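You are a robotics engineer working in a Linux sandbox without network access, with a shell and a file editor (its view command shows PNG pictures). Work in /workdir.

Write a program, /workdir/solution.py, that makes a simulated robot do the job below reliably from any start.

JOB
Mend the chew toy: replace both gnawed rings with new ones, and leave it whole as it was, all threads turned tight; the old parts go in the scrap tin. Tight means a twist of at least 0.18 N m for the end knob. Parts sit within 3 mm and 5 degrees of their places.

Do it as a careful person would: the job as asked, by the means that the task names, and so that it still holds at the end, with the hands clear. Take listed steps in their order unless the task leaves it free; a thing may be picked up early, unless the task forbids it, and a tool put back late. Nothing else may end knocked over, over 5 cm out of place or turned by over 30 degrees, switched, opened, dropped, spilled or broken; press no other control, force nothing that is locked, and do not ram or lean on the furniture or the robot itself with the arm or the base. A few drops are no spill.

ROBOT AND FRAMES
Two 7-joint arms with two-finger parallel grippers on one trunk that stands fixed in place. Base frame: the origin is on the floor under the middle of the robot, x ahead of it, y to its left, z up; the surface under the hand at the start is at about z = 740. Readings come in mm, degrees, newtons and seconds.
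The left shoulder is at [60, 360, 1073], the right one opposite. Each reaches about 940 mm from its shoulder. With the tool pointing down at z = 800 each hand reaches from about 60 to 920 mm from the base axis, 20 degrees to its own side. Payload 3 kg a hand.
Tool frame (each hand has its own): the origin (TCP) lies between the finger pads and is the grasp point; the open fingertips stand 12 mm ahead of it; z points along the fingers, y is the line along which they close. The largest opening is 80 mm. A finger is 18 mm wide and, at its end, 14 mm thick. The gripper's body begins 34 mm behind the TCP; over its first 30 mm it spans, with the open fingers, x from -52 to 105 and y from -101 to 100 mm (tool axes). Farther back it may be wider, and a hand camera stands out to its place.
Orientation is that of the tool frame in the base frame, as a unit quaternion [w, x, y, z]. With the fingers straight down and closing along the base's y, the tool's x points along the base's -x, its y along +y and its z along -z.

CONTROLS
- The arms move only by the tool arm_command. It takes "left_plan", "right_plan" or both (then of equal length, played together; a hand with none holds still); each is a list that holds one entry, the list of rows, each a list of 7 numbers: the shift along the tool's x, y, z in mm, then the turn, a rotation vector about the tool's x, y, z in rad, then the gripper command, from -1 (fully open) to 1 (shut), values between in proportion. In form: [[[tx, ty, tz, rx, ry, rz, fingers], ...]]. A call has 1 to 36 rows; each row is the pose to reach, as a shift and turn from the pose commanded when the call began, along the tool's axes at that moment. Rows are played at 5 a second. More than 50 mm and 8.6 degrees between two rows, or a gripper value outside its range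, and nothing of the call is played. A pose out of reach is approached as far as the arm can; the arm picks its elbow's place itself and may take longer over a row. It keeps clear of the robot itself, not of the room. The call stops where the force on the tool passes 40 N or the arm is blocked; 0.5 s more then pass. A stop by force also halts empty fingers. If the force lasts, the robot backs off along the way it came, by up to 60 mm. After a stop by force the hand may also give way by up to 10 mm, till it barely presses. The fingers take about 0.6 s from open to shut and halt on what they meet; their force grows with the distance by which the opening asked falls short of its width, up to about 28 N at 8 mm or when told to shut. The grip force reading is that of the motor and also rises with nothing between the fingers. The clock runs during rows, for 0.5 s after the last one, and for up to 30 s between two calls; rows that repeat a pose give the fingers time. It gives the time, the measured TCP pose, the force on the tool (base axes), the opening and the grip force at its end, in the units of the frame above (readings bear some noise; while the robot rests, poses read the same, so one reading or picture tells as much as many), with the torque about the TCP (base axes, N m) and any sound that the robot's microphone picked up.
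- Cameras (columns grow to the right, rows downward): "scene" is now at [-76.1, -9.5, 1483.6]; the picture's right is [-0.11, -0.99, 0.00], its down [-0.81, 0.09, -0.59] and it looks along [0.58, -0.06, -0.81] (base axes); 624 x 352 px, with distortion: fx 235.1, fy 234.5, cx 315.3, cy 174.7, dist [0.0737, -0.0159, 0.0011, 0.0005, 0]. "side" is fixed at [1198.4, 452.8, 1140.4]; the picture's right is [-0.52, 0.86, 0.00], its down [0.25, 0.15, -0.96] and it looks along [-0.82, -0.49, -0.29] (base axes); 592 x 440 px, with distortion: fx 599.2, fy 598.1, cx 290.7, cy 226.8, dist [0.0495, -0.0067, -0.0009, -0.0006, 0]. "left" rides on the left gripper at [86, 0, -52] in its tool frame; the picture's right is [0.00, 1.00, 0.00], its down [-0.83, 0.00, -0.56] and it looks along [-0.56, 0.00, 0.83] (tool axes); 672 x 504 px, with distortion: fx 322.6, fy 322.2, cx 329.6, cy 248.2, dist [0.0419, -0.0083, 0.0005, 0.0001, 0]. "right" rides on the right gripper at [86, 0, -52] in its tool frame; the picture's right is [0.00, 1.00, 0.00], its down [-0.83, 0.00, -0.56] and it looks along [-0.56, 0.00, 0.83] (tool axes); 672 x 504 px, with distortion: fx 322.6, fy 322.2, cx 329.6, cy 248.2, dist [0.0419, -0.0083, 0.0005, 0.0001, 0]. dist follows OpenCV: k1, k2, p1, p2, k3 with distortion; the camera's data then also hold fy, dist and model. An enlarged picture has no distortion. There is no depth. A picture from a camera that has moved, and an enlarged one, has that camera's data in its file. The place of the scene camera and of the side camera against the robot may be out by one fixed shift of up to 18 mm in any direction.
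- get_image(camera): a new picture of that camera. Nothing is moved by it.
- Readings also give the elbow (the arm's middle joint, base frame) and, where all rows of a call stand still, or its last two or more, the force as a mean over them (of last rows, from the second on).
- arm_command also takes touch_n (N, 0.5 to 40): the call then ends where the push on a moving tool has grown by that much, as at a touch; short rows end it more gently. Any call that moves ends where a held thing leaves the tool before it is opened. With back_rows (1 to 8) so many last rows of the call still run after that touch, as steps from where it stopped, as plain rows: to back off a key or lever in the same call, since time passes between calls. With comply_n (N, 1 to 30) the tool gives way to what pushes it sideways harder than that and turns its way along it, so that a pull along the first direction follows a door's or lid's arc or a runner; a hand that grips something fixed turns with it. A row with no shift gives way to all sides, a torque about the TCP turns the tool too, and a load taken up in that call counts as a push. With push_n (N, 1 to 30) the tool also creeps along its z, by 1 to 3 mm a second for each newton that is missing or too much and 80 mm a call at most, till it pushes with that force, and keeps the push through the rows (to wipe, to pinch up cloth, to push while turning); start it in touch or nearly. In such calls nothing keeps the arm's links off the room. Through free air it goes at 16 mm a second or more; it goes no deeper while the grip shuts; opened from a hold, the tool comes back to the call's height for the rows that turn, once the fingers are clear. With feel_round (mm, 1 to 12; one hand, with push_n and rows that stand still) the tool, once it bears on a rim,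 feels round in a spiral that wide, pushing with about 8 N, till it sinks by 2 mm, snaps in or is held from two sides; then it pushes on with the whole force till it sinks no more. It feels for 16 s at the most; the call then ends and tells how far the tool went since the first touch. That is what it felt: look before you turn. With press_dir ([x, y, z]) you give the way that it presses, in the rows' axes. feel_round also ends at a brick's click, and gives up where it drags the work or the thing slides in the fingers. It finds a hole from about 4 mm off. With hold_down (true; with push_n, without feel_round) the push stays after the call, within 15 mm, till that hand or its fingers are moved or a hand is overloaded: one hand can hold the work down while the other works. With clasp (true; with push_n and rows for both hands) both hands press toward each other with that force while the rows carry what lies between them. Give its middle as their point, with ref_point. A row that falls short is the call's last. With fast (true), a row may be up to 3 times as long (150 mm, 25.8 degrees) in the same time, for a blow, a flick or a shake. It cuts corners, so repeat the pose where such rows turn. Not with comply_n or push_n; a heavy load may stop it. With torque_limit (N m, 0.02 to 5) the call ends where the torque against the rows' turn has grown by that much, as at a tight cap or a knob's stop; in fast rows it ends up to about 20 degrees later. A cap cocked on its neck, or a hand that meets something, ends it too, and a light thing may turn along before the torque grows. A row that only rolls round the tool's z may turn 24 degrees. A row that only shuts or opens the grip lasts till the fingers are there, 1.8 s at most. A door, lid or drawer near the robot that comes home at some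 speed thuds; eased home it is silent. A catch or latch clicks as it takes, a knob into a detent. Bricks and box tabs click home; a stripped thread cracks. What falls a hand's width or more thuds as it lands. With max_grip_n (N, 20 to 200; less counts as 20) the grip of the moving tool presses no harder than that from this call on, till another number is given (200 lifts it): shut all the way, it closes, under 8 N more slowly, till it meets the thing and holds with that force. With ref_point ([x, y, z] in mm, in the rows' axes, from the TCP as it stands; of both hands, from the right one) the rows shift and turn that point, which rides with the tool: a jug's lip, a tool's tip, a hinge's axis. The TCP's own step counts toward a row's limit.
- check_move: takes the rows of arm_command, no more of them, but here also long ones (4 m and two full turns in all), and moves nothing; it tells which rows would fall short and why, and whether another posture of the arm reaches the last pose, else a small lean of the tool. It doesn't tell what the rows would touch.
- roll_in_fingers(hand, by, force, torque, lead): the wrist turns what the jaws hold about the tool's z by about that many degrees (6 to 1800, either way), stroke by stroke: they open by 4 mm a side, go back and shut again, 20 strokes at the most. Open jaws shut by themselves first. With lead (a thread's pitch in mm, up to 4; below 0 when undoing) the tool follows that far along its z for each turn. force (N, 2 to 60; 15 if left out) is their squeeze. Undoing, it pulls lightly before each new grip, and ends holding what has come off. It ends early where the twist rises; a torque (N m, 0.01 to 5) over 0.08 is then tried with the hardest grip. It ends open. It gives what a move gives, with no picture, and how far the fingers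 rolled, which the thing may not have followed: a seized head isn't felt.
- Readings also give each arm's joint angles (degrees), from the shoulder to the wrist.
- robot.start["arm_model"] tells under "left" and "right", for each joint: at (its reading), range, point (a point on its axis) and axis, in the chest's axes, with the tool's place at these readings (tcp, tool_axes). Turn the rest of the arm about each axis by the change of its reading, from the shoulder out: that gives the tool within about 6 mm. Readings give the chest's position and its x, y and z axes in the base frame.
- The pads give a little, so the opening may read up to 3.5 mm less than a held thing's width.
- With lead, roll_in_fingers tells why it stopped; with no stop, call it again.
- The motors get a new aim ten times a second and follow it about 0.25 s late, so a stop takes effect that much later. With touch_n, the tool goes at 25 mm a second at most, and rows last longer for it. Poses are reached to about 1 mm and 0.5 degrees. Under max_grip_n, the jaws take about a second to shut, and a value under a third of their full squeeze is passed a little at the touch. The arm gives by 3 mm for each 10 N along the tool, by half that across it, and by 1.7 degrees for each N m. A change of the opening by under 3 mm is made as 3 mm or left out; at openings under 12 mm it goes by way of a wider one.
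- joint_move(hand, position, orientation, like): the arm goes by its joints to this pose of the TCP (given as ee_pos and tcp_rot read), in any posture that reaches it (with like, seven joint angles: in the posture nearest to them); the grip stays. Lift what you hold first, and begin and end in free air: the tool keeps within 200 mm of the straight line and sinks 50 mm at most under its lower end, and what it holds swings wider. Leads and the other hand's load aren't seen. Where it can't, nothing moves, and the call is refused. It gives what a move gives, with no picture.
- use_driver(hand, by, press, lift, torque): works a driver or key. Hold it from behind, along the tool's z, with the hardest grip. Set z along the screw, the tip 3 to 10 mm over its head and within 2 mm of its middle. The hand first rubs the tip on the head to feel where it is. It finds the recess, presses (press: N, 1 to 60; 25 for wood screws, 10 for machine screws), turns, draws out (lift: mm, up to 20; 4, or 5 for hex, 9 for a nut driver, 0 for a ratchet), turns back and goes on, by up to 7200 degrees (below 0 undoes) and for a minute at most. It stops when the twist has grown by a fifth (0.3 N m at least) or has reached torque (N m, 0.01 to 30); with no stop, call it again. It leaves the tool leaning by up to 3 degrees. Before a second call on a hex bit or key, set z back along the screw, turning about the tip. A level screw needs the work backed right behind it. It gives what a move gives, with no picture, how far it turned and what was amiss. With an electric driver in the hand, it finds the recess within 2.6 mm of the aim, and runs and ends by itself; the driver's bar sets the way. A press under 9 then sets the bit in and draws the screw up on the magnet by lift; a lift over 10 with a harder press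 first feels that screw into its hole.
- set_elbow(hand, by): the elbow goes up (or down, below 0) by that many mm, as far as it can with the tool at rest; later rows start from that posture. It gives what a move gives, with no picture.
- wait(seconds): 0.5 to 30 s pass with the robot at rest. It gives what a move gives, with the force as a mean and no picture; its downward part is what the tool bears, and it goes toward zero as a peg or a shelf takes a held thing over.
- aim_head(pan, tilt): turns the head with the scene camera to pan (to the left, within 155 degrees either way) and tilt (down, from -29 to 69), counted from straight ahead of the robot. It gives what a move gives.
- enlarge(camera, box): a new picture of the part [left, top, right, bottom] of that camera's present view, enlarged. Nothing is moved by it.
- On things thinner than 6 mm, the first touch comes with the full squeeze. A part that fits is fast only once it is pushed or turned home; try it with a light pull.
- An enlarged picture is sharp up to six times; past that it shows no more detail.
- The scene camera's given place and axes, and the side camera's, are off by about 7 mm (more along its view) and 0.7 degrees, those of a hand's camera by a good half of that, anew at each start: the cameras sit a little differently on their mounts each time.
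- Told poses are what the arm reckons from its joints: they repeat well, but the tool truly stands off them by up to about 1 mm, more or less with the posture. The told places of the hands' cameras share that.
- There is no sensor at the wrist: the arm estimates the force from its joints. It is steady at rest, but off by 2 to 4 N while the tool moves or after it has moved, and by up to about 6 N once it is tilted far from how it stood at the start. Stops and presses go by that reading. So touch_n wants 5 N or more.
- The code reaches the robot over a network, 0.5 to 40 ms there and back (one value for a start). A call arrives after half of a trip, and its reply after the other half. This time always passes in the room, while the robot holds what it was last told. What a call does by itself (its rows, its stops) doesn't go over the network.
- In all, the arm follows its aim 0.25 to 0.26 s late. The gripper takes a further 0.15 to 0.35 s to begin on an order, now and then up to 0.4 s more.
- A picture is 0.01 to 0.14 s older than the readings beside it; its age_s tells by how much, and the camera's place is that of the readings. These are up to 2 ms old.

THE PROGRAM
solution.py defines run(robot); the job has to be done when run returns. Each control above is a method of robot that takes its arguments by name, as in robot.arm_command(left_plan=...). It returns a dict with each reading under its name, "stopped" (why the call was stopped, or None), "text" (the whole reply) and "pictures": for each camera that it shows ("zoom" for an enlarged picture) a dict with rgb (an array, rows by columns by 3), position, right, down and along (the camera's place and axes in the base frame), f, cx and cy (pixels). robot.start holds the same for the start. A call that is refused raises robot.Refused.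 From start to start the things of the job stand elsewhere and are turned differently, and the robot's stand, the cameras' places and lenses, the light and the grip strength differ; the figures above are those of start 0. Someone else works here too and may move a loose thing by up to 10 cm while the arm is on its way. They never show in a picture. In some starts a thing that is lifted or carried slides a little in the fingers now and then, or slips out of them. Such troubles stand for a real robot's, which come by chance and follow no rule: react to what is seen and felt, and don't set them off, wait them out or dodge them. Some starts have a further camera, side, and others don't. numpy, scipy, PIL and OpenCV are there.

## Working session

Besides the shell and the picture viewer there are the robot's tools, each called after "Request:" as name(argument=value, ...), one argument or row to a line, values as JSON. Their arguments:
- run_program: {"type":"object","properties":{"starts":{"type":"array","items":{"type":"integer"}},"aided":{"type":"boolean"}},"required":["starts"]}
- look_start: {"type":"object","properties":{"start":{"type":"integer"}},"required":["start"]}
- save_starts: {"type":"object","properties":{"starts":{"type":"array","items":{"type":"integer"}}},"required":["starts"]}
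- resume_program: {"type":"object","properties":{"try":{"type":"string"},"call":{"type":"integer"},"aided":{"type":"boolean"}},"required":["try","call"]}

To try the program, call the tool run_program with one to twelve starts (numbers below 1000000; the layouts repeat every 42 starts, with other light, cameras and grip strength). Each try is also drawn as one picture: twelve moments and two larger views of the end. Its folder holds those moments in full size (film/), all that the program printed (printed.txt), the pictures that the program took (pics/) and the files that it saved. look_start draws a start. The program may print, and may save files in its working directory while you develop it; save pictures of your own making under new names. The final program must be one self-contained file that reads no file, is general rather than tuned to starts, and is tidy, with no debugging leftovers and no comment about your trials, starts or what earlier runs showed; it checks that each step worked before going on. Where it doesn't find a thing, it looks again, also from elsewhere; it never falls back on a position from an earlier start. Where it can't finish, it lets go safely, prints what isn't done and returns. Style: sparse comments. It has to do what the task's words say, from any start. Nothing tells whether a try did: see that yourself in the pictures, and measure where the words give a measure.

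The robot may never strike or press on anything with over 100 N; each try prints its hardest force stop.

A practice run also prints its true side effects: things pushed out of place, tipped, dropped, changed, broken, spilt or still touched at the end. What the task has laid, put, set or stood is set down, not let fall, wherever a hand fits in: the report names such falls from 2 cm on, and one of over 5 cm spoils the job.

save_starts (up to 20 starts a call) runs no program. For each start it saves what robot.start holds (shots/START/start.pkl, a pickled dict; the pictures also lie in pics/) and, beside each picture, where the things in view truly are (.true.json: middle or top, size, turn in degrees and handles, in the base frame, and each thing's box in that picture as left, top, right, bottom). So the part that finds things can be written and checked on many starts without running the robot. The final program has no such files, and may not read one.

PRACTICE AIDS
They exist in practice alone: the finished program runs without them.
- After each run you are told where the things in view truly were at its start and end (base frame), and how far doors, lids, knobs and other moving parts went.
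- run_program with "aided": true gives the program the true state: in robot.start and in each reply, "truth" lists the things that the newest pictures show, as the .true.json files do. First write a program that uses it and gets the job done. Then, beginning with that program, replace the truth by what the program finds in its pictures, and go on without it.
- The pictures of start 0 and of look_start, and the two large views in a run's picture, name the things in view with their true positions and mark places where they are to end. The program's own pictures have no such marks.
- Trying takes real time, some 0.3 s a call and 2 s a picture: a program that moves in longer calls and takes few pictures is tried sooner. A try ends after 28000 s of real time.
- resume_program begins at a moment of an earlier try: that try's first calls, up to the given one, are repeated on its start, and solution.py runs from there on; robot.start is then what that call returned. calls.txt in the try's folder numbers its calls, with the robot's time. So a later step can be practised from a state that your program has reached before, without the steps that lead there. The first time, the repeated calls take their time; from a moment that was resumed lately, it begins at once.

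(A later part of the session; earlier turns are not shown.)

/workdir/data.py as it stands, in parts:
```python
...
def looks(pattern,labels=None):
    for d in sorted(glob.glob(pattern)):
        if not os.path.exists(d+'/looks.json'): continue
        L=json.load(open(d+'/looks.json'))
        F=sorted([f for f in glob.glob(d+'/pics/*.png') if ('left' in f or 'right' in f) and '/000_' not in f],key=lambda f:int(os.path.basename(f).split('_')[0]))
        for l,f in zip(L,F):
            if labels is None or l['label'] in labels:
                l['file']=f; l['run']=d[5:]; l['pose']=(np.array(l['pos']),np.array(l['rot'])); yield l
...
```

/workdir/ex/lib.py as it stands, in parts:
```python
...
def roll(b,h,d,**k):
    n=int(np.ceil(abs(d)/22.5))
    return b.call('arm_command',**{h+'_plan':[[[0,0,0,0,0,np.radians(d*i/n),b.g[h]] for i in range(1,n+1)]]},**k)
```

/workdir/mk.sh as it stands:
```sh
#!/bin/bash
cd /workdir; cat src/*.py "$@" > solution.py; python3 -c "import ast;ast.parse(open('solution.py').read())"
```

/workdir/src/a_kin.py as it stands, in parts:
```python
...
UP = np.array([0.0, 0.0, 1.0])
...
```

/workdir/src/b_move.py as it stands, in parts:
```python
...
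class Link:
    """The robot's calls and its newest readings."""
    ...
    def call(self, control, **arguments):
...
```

Request:
resume_program(
  try="033_start36",
  call=261,
)

```text
start 36: the program ran to its end; ended at 336 s after 2 calls; force stops 0; side effects: ct treat2 broken; picture: runs/036_start36/film.png
truly, at the start (base frame, mm): chew toy axle middle [637.0, 145.0, 797.0], turned -88.0 degrees; nub ring middle [637.0, 145.0, 777.0], turned -88.0 degrees; new treat ring middle [682.0, 39.0, 747.0], turned -172.0 degrees; spacer ring middle [637.0, 145.0, 805.0], turned -88.0 degrees; new treat ring middle [746.0, 86.0, 747.0], turned -137.0 degrees; nub ring middle [637.0, 145.0, 833.0], turned -88.0 degrees; end knob middle [637.0, 145.0, 855.0], turned -88.0 degrees; gnawed ring middle [637.0, 145.0, 791.0], turned -88.0 degrees; gnawed ring middle [637.0, 145.0, 819.0], turned -88.0 degrees; scrap top [389.0, 103.0, 744.0], turned -171.0 degrees; leaflet middle [572.0, -143.0, 873.0], turned -175.0 degrees; scrap tin middle [389.0, 103.0, 751.0], turned -171.0 degrees
truly, at the end (base frame, mm): chew toy axle middle [640.0, 145.0, 797.0], turned -64.0 degrees; nub ring middle [640.0, 145.0, 777.0], turned -64.0 degrees; new treat ring middle [640.0, 145.0, 791.0], turned -143.0 degrees; spacer ring middle [640.0, 145.0, 805.0], turned -64.0 degrees; new treat ring middle [746.0, 86.0, 747.0], turned -136.0 degrees; nub ring middle [688.0, 242.0, 747.0], turned -24.0 degrees; end knob middle [788.0, 196.0, 755.0], turned 162.0 degrees; gnawed ring middle [393.0, 73.0, 751.0], turned -96.0 degrees; gnawed ring middle [385.0, 131.0, 751.0], turned -73.0 degrees; scrap top [389.0, 103.0, 744.0], turned -171.0 degrees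; leaflet middle [573.0, -156.0, 873.0], turned -177.0 degrees; scrap tin middle [389.0, 103.0, 751.0], turned -171.0 degrees; folded teal t-shirt middle [966.0, -199.0, 771.0], turned 10.0 degrees; folded teal t-shirt middle [963.0, -201.0, 750.0], turned 7.0 degrees
[744.8, 83.5, 755.1] [-0.1, 0.1, -2.9]

z [744.9, 83.5, 758.3] [-1.4, -1.1, -3.6]
41.2/0.1 EVENT|
```

```bash
cd /workdir && for d in runs/03[123]*; do echo -n "$d: "; grep -h "  grip " $d/log.txt | awk '{n=NF; a=($4=="nub"||$4=="spacer")?49:41.5; printf "%s%s %s/%s(%.1f) ", substr($3,1,1),substr($4,1,3),$(n-1),$n,$n/($(n-1)-a)}'; echo; done; cat runs/03[3]_start36/calls.txt | sed -n '1,3p'; grep -h "treat\|gnawed" runs/02[0-9]*/log.txt | grep -i "grip" | cut -c1-100 | head -40
```

```text
runs/031_start5: lnub 53.1/21.8(5.3) lnub 53.1/21.4(5.2) lgna 43.0/6.6(4.4) lspa 53.3/21.7(5.0) lgna 43.0/6.4(4.3) ltre 43.5/8.9(4.5) lspa 51.2/10.5(4.8) ltre 43.3/8.9(4.9) lnub 51.7/12.3(4.6) 
runs/032_start4: lnub 52.4/9.3(2.7) lgna 43.4/5.7(3.0) lspa 52.9/11.6(3.0) lgna 43.4/4.6(2.4) rtre 43.2/5.4(3.2) rspa 51.8/6.6(2.4) rtre 43.9/5.3(2.2) rnub 51.1/5.7(2.7) 
runs/032_start5: lnub 51.9/14.4(5.0) lgna 43.0/9.1(6.1) lspa 52.9/18.1(4.6) lgna 43.3/8.7(4.8) ltre 43.0/6.7(4.5) lspa 50.6/9.5(5.9) ltre 43.5/8.0(4.0) lnub 51.0/7.3(3.6) 
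runs/032_start7: lnub 52.6/21.8(6.1) lgna 43.2/10.1(5.9) lspa 52.7/22.4(6.1) lgna 43.0/11.9(7.9) ltre 43.4/9.1(4.8) lspa 50.9/12.2(6.4) ltre 43.2/8.6(5.1) lnub 50.8/9.9(5.5) 
runs/033_start13: lnub 53.1/20.0(4.9) lgna 43.2/8.8(5.2) lspa 51.9/11.9(4.1) lgna 43.3/10.0(5.6) ltre 42.9/6.9(4.9) lspa 50.7/7.1(4.2) ltre 43.7/7.0(3.2) lnub 51.3/10.8(4.7) 
runs/033_start19: 
runs/033_start2: lnub 52.9/20.0(5.1) lgna 41.9/1.2(3.0) 
runs/033_start3: lnub 53.2/20.6(4.9) lgna 43.4/8.0(4.2) lspa 53.0/17.3(4.3) lgna 42.4/5.8(6.4) ltre 42.8/5.5(4.2) lspa 50.8/6.6(3.7) ltre 42.6/5.8(5.3) lnub 50.6/7.7(4.8) 
runs/033_start36: lnub 52.9/19.0(4.9) lgna 43.0/9.0(6.0) lspa 52.0/12.4(4.1) lgna 42.6/6.8(6.2) ltre 43.0/5.4(3.6) lspa 50.6/8.0(5.0) 
runs/033_start6: lnub 53.1/20.5(5.0) lgna 42.9/10.6(7.6) lspa 51.8/14.4(5.1) lgna 43.2/8.7(5.1) ltre 42.9/5.5(3.9) lspa 51.5/13.2(5.3) ltre 43.2/11.6(6.8) lnub 50.5/9.7(6.5) 
1 0.1 s get_image
2 0.3 s get_image
3 2.2 s joint_move
```

```bash
cd /workdir && cat > ex/g0.py <<'E'

def tools(robot):
    L=Link(robot)
    def g(*ws,up=0,say=True,**k):
        R=Rotation.from_quat(np.roll(L.state['left_tcp_rot'],-1)).as_matrix()
        t=L.state['clock']
        r=L.call('arm_command',left_plan=[[[*(up*UP@R).tolist(),0,0,0,1-w/40] for w in ws]],**k)
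        if say or r['stopped']: print(f"{ws[-1]:.1f}:{r['left_gripper_width']}/{r['left_gripper_force']}"+(' EVENT' if r['stopped'] else ''),end=' ',file=F,flush=True)
        return r['stopped']
    def look(): L.call('get_image',camera='left')['pictures']['left']['rgb']
    return L,g,look
F=open('log.txt','w')
def nl(*a): print(*a,file=F,flush=True)
E
cat > ex/g1.py <<'E'

def run(robot):
    L,g,look=tools(robot)
    g(64,64,up=1.5,say=False); look()
    for i in range(22):
        w=45.0
        while w>38:
            g(w)
            if L.state['left_gripper_force']>0.7: break
            g(w+5,say=False); w-=0.6
        g(w-3.1); g(64,say=False); nl()
    look()
E
./mk.sh ex/g0.py ex/g1.py
```

```text
(no output)
```

Request:
resume_program(
  try="033_start36",
  call=261,
)

```text
start 36: the program ran to its end; ended at 684 s after 327 calls; force stops 0; side effects: ct treat2 broken; picture: runs/037_start36/film.png
truly, at the start (base frame, mm): chew toy axle middle [637.0, 145.0, 797.0], turned -88.0 degrees; nub ring middle [637.0, 145.0, 777.0], turned -88.0 degrees; new treat ring middle [682.0, 39.0, 747.0], turned -172.0 degrees; spacer ring middle [637.0, 145.0, 805.0], turned -88.0 degrees; new treat ring middle [746.0, 86.0, 747.0], turned -137.0 degrees; nub ring middle [637.0, 145.0, 833.0], turned -88.0 degrees; end knob middle [637.0, 145.0, 855.0], turned -88.0 degrees; gnawed ring middle [637.0, 145.0, 791.0], turned -88.0 degrees; gnawed ring middle [637.0, 145.0, 819.0], turned -88.0 degrees; scrap top [389.0, 103.0, 744.0], turned -171.0 degrees; leaflet middle [572.0, -143.0, 873.0], turned -175.0 degrees; scrap tin middle [389.0, 103.0, 751.0], turned -171.0 degrees
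truly, at the end (base frame, mm): chew toy axle middle [640.0, 145.0, 797.0], turned -64.0 degrees; nub ring middle [640.0, 145.0, 777.0], turned -64.0 degrees; new treat ring middle [640.0, 145.0, 791.0], turned -143.0 degrees; spacer ring middle [640.0, 145.0, 805.0], turned -64.0 degrees; new treat ring middle [746.0, 85.0, 747.0], turned -135.0 degrees; nub ring middle [688.0, 242.0, 747.0], turned -24.0 degrees; end knob middle [788.0, 196.0, 755.0], turned 162.0 degrees; gnawed ring middle [393.0, 73.0, 751.0], turned -96.0 degrees; gnawed ring middle [385.0, 131.0, 751.0], turned -73.0 degrees; scrap top [389.0, 103.0, 744.0], turned -171.0 degrees; leaflet middle [573.0, -156.0, 873.0], turned -177.0 degrees; scrap tin middle [389.0, 103.0, 751.0], turned -171.0 degrees; folded teal t-shirt middle [966.0, -199.0, 771.0], turned 10.0 degrees; folded teal t-shirt middle [963.0, -201.0, 750.0], turned 7.0 degrees
```

```bash
cd /workdir && cat runs/037_start36/log.txt
```

```text
45.0:45.1/0.1 44.4:44.4/1.1 41.3:42.3/6.3 
45.0:45.3/0.0 44.4:44.6/0.8 41.3:40.9/0.0 EVENT 
45.0:45.1/0.1 44.4:43.9/0.0 43.8:43.9/0.1 43.2:43.0/0.0 42.6:43.0/0.1 42.0:42.1/0.0 41.4:41.4/1.3 38.3:39.6/7.1 
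45.0:44.6/0.1 44.4:44.6/0.1 43.8:43.7/0.1 43.2:43.7/0.1 42.6:42.6/0.1 42.0:41.9/0.8 38.9:39.8/5.9 
45.0:44.9/0.1 44.4:44.9/0.1 43.8:43.7/0.0 43.2:42.8/0.1 42.6:42.8/0.0 42.0:41.9/0.2 41.4:41.4/1.1 38.3:39.6/7.0 
45.0:44.6/0.1 44.4:44.6/0.0 43.8:43.7/0.0 43.2:43.7/0.0 42.6:42.6/0.1 42.0:41.9/0.9 38.9:39.8/5.9 
45.0:44.9/0.0 44.4:44.9/0.1 43.8:43.7/0.0 43.2:42.8/0.1 42.6:42.8/0.0 42.0:41.9/0.4 41.4:40.2/4.1 38.3:39.6/7.4 
45.0:44.4/0.1 44.4:44.4/0.1 43.8:43.5/0.2 43.2:43.5/0.0 42.6:42.6/0.0 42.0:41.9/0.6 41.4:41.9/0.4 40.8:41.2/0.8 37.7:39.1/10.0 
45.0:45.3/0.0 44.4:44.2/0.0 43.8:44.2/0.1 43.2:43.2/0.1 42.6:42.1/0.0 42.0:42.1/0.1 41.4:41.4/0.6 40.8:41.2/2.2 37.7:39.1/9.7 
45.0:45.3/0.0 44.4:44.2/0.1 43.8:44.2/0.1 43.2:43.2/0.1 42.6:42.1/0.1 42.0:42.1/0.0 41.4:41.6/1.8 38.3:39.6/7.1 
45.0:44.6/0.0 44.4:44.6/0.1 43.8:43.7/0.1 43.2:43.7/0.0 42.6:42.6/0.1 42.0:41.6/0.7 41.4:41.9/0.5 40.8:41.6/2.3 37.7:39.3/8.3 
45.0:45.3/0.0 44.4:44.4/0.0 43.8:43.2/0.1 43.2:43.2/0.1 42.6:42.3/0.1 42.0:42.3/0.0 41.4:41.6/1.3 38.3:39.8/6.4 
45.0:44.9/0.2 44.4:44.9/0.1 43.8:43.7/0.0 43.2:42.8/0.0 42.6:42.8/0.1 42.0:41.9/0.1 41.4:41.9/0.0 40.8:41.4/1.9 37.7:39.3/9.4 
45.0:45.3/0.1 44.4:44.4/0.0 43.8:43.2/0.0 43.2:43.2/0.1 42.6:42.3/0.1 42.0:42.3/0.0 41.4:41.6/1.7 38.3:39.6/7.3 
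45.0:44.6/0.0 44.4:44.6/0.0 43.8:43.7/0.1 43.2:43.7/0.0 42.6:42.6/0.1 42.0:41.6/0.6 41.4:41.9/0.3 40.8:41.4/1.6 37.7:39.3/9.7 
45.0:45.3/0.1 44.4:44.4/0.1 43.8:43.2/0.1 43.2:43.2/0.1 42.6:42.3/0.1 42.0:42.3/0.1 41.4:41.6/1.7 38.3:39.3/8.8 
45.0:45.3/0.1 44.4:44.4/0.0 43.8:43.5/0.0 43.2:43.5/0.0 42.6:42.3/0.1 42.0:42.3/0.1 41.4:41.6/0.7 40.8:41.2/1.2 37.7:39.6/8.2 
45.0:44.6/0.0 44.4:44.6/0.1 43.8:43.7/0.0 43.2:43.7/0.1 42.6:42.6/0.1 42.0:41.6/0.6 41.4:41.9/0.1 40.8:41.4/2.0 37.7:39.3/9.9 
45.0:45.3/0.0 44.4:44.4/0.1 43.8:43.2/0.1 43.2:43.2/0.0 42.6:42.3/0.0 42.0:42.3/0.0 41.4:41.6/0.6 40.8:41.2/1.5 37.7:39.3/9.7 
45.0:45.3/0.0 44.4:44.4/0.0 43.8:43.2/0.1 43.2:43.2/0.1 42.6:42.3/0.1 42.0:42.3/0.1 41.4:41.6/1.0 38.3:39.6/7.3 
45.0:44.6/0.1 44.4:44.6/0.0 43.8:43.7/0.2 43.2:43.7/0.0 42.6:42.6/0.1 42.0:41.6/0.5 41.4:41.9/0.3 40.8:41.4/1.7 37.7:39.1/9.7 
45.0:45.3/0.1 44.4:44.2/0.0 43.8:44.2/0.1 43.2:43.2/0.0 42.6:42.1/0.0 42.0:42.1/0.1 41.4:41.6/1.5 38.3:39.8/7.7 
```

```bash
cd /workdir && cat > ex/g1.py <<'E'

def run(robot):
    L,g,look=tools(robot)
    g(64,64,up=1.5,say=False,max_grip_n=20); look()
    for i in range(16):
        t=L.state['clock']
        e=g(41.5,41.5,max_grip_n=20); nl(round(L.state['clock']-t,1))
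        g(64,say=False)
        if e: break
    look()
E
./mk.sh ex/g0.py ex/g1.py
```

```text
(no output)
```

Request:
resume_program(
  try="033_start36",
  call=261,
)

```text
start 36: the program ran to its end; ended at 373 s after 29 calls; force stops 0; side effects: ct treat2 broken; picture: runs/038_start36/film.png
truly, at the start (base frame, mm): chew toy axle middle [637.0, 145.0, 797.0], turned -88.0 degrees; nub ring middle [637.0, 145.0, 777.0], turned -88.0 degrees; new treat ring middle [682.0, 39.0, 747.0], turned -172.0 degrees; spacer ring middle [637.0, 145.0, 805.0], turned -88.0 degrees; new treat ring middle [746.0, 86.0, 747.0], turned -137.0 degrees; nub ring middle [637.0, 145.0, 833.0], turned -88.0 degrees; end knob middle [637.0, 145.0, 855.0], turned -88.0 degrees; gnawed ring middle [637.0, 145.0, 791.0], turned -88.0 degrees; gnawed ring middle [637.0, 145.0, 819.0], turned -88.0 degrees; scrap top [389.0, 103.0, 744.0], turned -171.0 degrees; leaflet middle [572.0, -143.0, 873.0], turned -175.0 degrees; scrap tin middle [389.0, 103.0, 751.0], turned -171.0 degrees
truly, at the end (base frame, mm): chew toy axle middle [640.0, 145.0, 797.0], turned -64.0 degrees; nub ring middle [640.0, 145.0, 777.0], turned -64.0 degrees; new treat ring middle [640.0, 145.0, 791.0], turned -143.0 degrees; spacer ring middle [640.0, 145.0, 805.0], turned -64.0 degrees; new treat ring middle [746.0, 86.0, 747.0], turned -135.0 degrees; nub ring middle [688.0, 242.0, 747.0], turned -24.0 degrees; end knob middle [788.0, 196.0, 755.0], turned 162.0 degrees; gnawed ring middle [393.0, 73.0, 751.0], turned -96.0 degrees; gnawed ring middle [385.0, 131.0, 751.0], turned -73.0 degrees; scrap top [389.0, 103.0, 744.0], turned -171.0 degrees; leaflet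 middle [573.0, -156.0, 873.0], turned -177.0 degrees; scrap tin middle [389.0, 103.0, 751.0], turned -171.0 degrees; folded teal t-shirt middle [966.0, -199.0, 771.0], turned 10.0 degrees; folded teal t-shirt middle [963.0, -201.0, 750.0], turned 7.0 degrees
```

```bash
cd /workdir && cat runs/038_start36/log.txt
```

```text
41.5:42.3/6.5 2.1
41.5:43.0/4.7 2.1
41.5:42.6/6.1 1.9
41.5:43.0/3.6 1.9
41.5:42.6/5.8 1.7
41.5:42.8/3.9 1.9
41.5:42.6/5.0 2.1
41.5:42.8/4.4 1.8
41.5:42.6/6.2 2.1
41.5:42.8/4.1 1.9
41.5:42.3/5.7 1.7
41.5:42.8/4.0 1.7
41.5:38.0/18.4 EVENT 2.6
```

```bash
cd /workdir && cat > ex/g1.py <<'E'

def run(robot):
    L,g,look=tools(robot)
    g(64,64,up=1.5,say=False,max_grip_n=20); look()
    for w,m in ((39.5,20),(39.5,200),(38.5,20),(38.5,200),(40.5,20),(37,20)):
      nl('\n',w,m)
      for i in range(25):
        e=g(w,w,max_grip_n=m)
        g(64,say=False)
        if e: return
      look()
E
./mk.sh ex/g0.py ex/g1.py
```

```text
(no output)
```

Request:
resume_program(
  try="033_start36",
  call=261,
)

```text
start 36: the program ran to its end; ended at 765 s after 308 calls; force stops 0; side effects: none; picture: runs/039_start36/film.png
truly, at the start (base frame, mm): chew toy axle middle [637.0, 145.0, 797.0], turned -88.0 degrees; nub ring middle [637.0, 145.0, 777.0], turned -88.0 degrees; new treat ring middle [682.0, 39.0, 747.0], turned -172.0 degrees; spacer ring middle [637.0, 145.0, 805.0], turned -88.0 degrees; new treat ring middle [746.0, 86.0, 747.0], turned -137.0 degrees; nub ring middle [637.0, 145.0, 833.0], turned -88.0 degrees; end knob middle [637.0, 145.0, 855.0], turned -88.0 degrees; gnawed ring middle [637.0, 145.0, 791.0], turned -88.0 degrees; gnawed ring middle [637.0, 145.0, 819.0], turned -88.0 degrees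; scrap top [389.0, 103.0, 744.0], turned -171.0 degrees; leaflet middle [572.0, -143.0, 873.0], turned -175.0 degrees; scrap tin middle [389.0, 103.0, 751.0], turned -171.0 degrees
truly, at the end (base frame, mm): chew toy axle middle [640.0, 145.0, 797.0], turned -64.0 degrees; nub ring middle [640.0, 145.0, 777.0], turned -64.0 degrees; new treat ring middle [640.0, 145.0, 791.0], turned -143.0 degrees; spacer ring middle [640.0, 145.0, 805.0], turned -64.0 degrees; new treat ring middle [742.0, 80.0, 747.0], turned -135.0 degrees; nub ring middle [688.0, 242.0, 747.0], turned -24.0 degrees; end knob middle [788.0, 196.0, 755.0], turned 162.0 degrees; gnawed ring middle [393.0, 73.0, 751.0], turned -96.0 degrees; gnawed ring middle [385.0, 131.0, 751.0], turned -73.0 degrees; scrap top [389.0, 103.0, 744.0], turned -171.0 degrees; leaflet middle [573.0, -156.0, 873.0], turned -177.0 degrees; scrap tin middle [389.0, 103.0, 751.0], turned -171.0 degrees; folded teal t-shirt middle [966.0, -199.0, 771.0], turned 10.0 degrees; folded teal t-shirt middle [963.0, -201.0, 750.0], turned 7.0 degrees
```

```bash
cd /workdir && sed 's/[0-9.]*://g' runs/039_start36/log.txt
```

```text
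 39.5 20
41.6/10.9 41.6/11.0 41.6/10.8 41.6/10.9 41.6/11.0 41.6/11.1 41.6/10.4 41.6/10.5 41.6/11.2 41.6/10.4 41.6/11.0 41.6/11.0 41.6/10.9 41.6/10.5 41.6/10.3 41.6/11.2 41.6/10.8 41.9/9.0 41.6/10.7 41.6/10.6 41.6/11.2 41.6/11.0 41.6/11.5 41.6/11.3 41.6/11.6 
 39.5 200
41.9/8.9 41.6/10.8 41.6/10.6 41.6/10.9 41.6/10.9 41.6/11.3 41.9/8.8 41.6/10.3 41.6/11.1 41.6/10.7 41.6/11.1 41.6/11.2 41.6/11.6 41.6/11.0 41.6/10.9 41.6/11.2 41.6/10.8 41.6/11.5 41.6/11.5 41.6/11.0 41.6/10.8 41.6/11.0 41.6/10.8 41.6/11.3 41.9/8.8 
 38.5 20
41.4/13.7 41.4/12.5 41.4/12.9 41.4/12.8 41.4/13.1 41.2/14.4 41.2/13.3 41.2/12.5 41.2/13.0 41.2/13.3 41.4/12.9 41.2/13.4 41.4/12.1 41.2/12.9 41.2/12.8 41.2/12.7 41.2/13.4 41.2/13.2 41.4/12.5 41.2/13.0 41.2/12.8 41.2/12.8 41.2/12.6 41.4/12.0 41.4/12.2 
 38.5 200
41.4/12.0 41.4/11.9 41.4/12.4 41.4/11.3 41.4/11.9 41.4/11.7 41.4/11.8 41.4/11.9 41.4/11.7 41.4/11.9 41.4/12.2 41.4/12.1 41.4/11.7 41.4/12.2 41.4/12.1 41.4/11.9 41.4/12.4 41.4/12.3 41.4/11.6 41.4/12.0 41.4/11.6 41.4/11.8 41.4/12.1 41.4/11.4 41.4/12.2 
 40.5 20
42.1/6.2 42.1/6.8 42.1/6.5 42.1/6.5 42.1/6.3 42.1/6.1 42.1/6.5 42.1/6.5 42.1/7.1 42.1/5.7 42.1/6.5 42.1/6.2 42.1/6.1 42.1/6.2 42.1/6.2 42.1/6.7 42.1/6.1 42.1/6.3 41.9/7.4 41.9/8.0 41.9/7.5 41.9/8.1 42.3/5.7 42.1/6.3 42.1/5.5 
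 37 20
40.2/15.1 40.2/15.1 40.2/14.8 40.2/15.6 40.2/14.5 40.2/15.0 40.2/15.4 40.2/14.0 40.2/15.1 40.2/14.9 40.2/15.4 40.2/15.1 40.2/15.4 40.2/15.2 40.0/15.3 40.0/14.7 40.2/14.7 40.2/15.3 40.0/14.3 40.0/15.4 40.2/15.1 40.0/14.7 40.2/15.2 40.0/15.3 40.0/15.2 
```

```bash
cd /workdir
python3 - <<'E'
import json
for d in ('runs/033_start36','runs/033_start3'):
  print(d,[(l['n'],t['centre'][:2],t['yaw']) for l in json.load(open(d+'/looks.json')) for t in l['truth'] if t['name']=='leaflet'])
E
grep -v twist runs/033_start36/log.txt | awk '$1<15 || ($1>=205 && $1<250)' | cut -c1-160; grep -v twist runs/033_start13/log.txt | awk '$1>=425' | cut -c1-160
```

```text
runs/033_start36 [(1, [572.0, -143.0], -175.0), (2, [572.0, -143.0], -175.0), (23, [572.0, -143.0], -175.0), (129, [572.0, -143.0], -175.0), (131, [572.0, -143.0], -175.0), (135, [572.0, -143.0], -175.0), (140, [572.0, -143.0], -175.0), (142, [572.0, -143.0], -175.0), (145, [572.0, -143.0], -175.0), (159, [572.0, -143.0], -175.0), (161, [572.0, -143.0], -175.0), (171, [572.0, -143.0], -175.0), (177, [572.0, -143.0], -175.0), (181, [572.0, -143.0], -175.0), (190, [572.0, -143.0], -175.0), (196, [572.0, -143.0], -175.0), (200, [572.0, -143.0], -175.0), (207, [572.0, -143.0], -175.0), (213, [572.0, -143.0], -175.0), (218, [572.0, -143.0], -175.0), (226, [573.0, -156.0], -177.0), (227, [573.0, -156.0], -177.0), (233, [573.0, -156.0], -177.0), (239, [573.0, -156.0], -177.0), (245, [573.0, -156.0], -177.0), (246, [573.0, -156.0], -177.0), (252, [573.0, -156.0], -177.0), (257, [573.0, -156.0], -177.0), (266, [573.0, -156.0], -177.0), (274, [573.0, -156.0], -177.0), (284, [573.0, -156.0], -177.0), (292, [573.0, -156.0], -177.0), (302, [573.0, -156.0], -177.0), (311, [573.0, -156.0], -177.0), (320, [573.0, -156.0], -177.0)]
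runs/033_start3 [(1, [575.0, -307.0], -172.0), (2, [575.0, -307.0], -172.0), (4, [575.0, -307.0], -172.0), (8, [575.0, -307.0], -172.0), (10, [575.0, -307.0], -172.0), (16, [575.0, -307.0], -172.0), (19, [575.0, -307.0], -172.0), (119, [575.0, -307.0], -172.0), (121, [575.0, -307.0], -172.0), (126, [575.0, -307.0], -172.0), (131, [575.0, -307.0], -172.0), (133, [575.0, -307.0], -172.0), (136, [575.0, -307.0], -172.0), (146, [575.0, -307.0], -172.0), (152, [575.0, -307.0], -172.0), (156, [575.0, -307.0], -172.0), (163, [575.0, -307.0], -172.0), (169, [575.0, -307.0], -172.0), (171, [575.0, -307.0], -172.0), (178, [575.0, -307.0], -172.0), (184, [575.0, -307.0], -172.0), (188, [575.0, -307.0], -172.0), (196, [575.0, -307.0], -172.0), (202, [575.0, -307.0], -172.0), (205, [575.0, -307.0], -172.0), (211, [575.0, -307.0], -172.0), (212, [575.0, -307.0], -172.0), (220, [575.0, -307.0], -172.0), (223, [575.0, -307.0], -172.0), (229, [575.0, -307.0], -172.0), (230, [575.0, -307.0], -172.0), (236, [575.0, -307.0], -172.0), (240, [575.0, -307.0], -172.0), (248, [575.0, -308.0], -173.0), (249, [575.0, -308.0], -173.0), (257, [575.0, -308.0], -173.0), (261, [575.0, -308.0], -173.0), (268, [575.0, -308.0], -173.0), (269, [575.0, -308.0], -173.0), (275, [575.0, -308.0], -173.0), (279, [575.0, -308.0], -173.0), (287, [575.0, -308.0], -173.0), (298, [575.0, -308.0], -173.0), (300, [575.0, -308.0], -173.0), (303, [575.0, -308.0], -173.0), (307, [575.0, -308.0], -173.0), (394, [575.0, -308.0], -173.0), (407, [575.0, -308.0], -173.0), (434, [575.0, -308.0], -173.0), (438, [575.0, -308.0], -173.0)]
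0 == survey t 0 [ 477.5  265.5 1073.4] 80.0
10    leaflet 0.97 [564.2 -51.7   5.6]
12    sights toy [('1.00', [638.0, 144.0, -0.0])]
12    sights tin [('0.99', [391.0, 102.0, 9.0])]
12    sights treat [('1.00', [684.0, 38.0, -0.0]), ('1.00', [748.0, 85.0, 0.0])]
207    note tin True 0.91 [389.6 103.1   9. ] scrap  [389, 103, 751] y-171 t0
207       at left [425.3 195.9 825.8] heading -111 clear [90.8]
208 !  slide gnawed 1 arm_command [  0.9   0.  -10.8  14. ] [  0.7  -0.4 -15.4  17. ]
213    in tin True 0.96 0.76 {'gnawed 2': array([384.5, 130.3]), 'gnawed 1': array([393.6,  72.4])} gnawed [393, 73, 751] y-96 t0 | gnawed [385, 131, 751] y-73 
213 == bring treat 1 axle t 269.1
218    note treat 1 True 1.00 0.99 0.22 [682.3  38.7   0. ] new tr [682, 39, 747] y-172 t0 | new tr [746, 86, 747] y-137 t0
218       at left [681.4  36.1 805.9] heading 20 clear [11.4]
222       grip left treat 1 43.0 5.4
226    note toy True 1.00 [640.4 143.9   0. ] chew t [640, 145, 797] y-64 t0
226       at left [602.8 100.5 885. ] heading 50 clear [121.4]
227    held [0.9 0.6 0. ] 0.88 [604.7 102.8 868.8] new tr [605, 103, 875] y-143 t0 | new tr [746, 86, 747] y-137 t0
233    tops treat 1 True 1.00 chew t [640, 144, 797] y-64 t0 new tr [640, 144, 791] y-143 t0 | new tr [746, 86, 747] y-137 t0
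233 == bring spacer axle t 295.8
239    note spacer True 1.00 [538.5 192.5   0. ] spacer [538, 193, 747] y-74 t0
239       at left [538.  194.7 806.6] heading -90 clear [47.]
242       grip left spacer 50.6 8.0
245    note toy True 1.00 [639.9 144.3   0. ] chew t [640, 144, 797] y-64 t0
245       at left [630.  200.5 885. ] heading -80 clear [120.2]
246    held [ 0.3 -0.8  0. ] 0.85 [630.5 197.5 868.8] spacer [630, 199, 875] y-64 t1
429    clings False
434    gap -0.2 chew t [760, 76, 797] y95 t0 | end kn [760, 76, 855] y177 t0
434 == make_tight t 551.7 [758.9  75.5 905.6] 15.9
436    note toy True 1.00 [760.1  75.3   0. ] chew t [760, 76, 797] y95 t0
436       at left [774.3 117.1 907.3] heading -108 clear [162.5]
440 !! TROUBLE in call : it found no way there; nothing moved < call
441 !! TROUBLE in call : it found no way there; nothing moved < call
442 !! TROUBLE in call : it found no way there; nothing moved < call
443 !! TROUBLE in make_tight : the right arm could not get through < make_tight travel
443 == back_off t 565.2 [760.1  74.9 857.3] 56.5
446 == bring knob axle t 569.9
446 == screw_down t 569.9 [760.2  75.5 904.9] 76.5
446 == make_tight t 569.9 [760.2  75.5 904.9] 76.5
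451    note toy True 0.99 [759.1  74.8   0. ] chew t [760, 76, 797] y94 t0
451       at left [790.2 109.3 906.9] heading -132 clear [161.4]
480    clings False
486    note toy True 1.00 [759.1  75.6   0. ] chew t [759, 76, 797] y146 t0
486 == withdraw t 626.0 [759.   75.  906.2] 70.2
```

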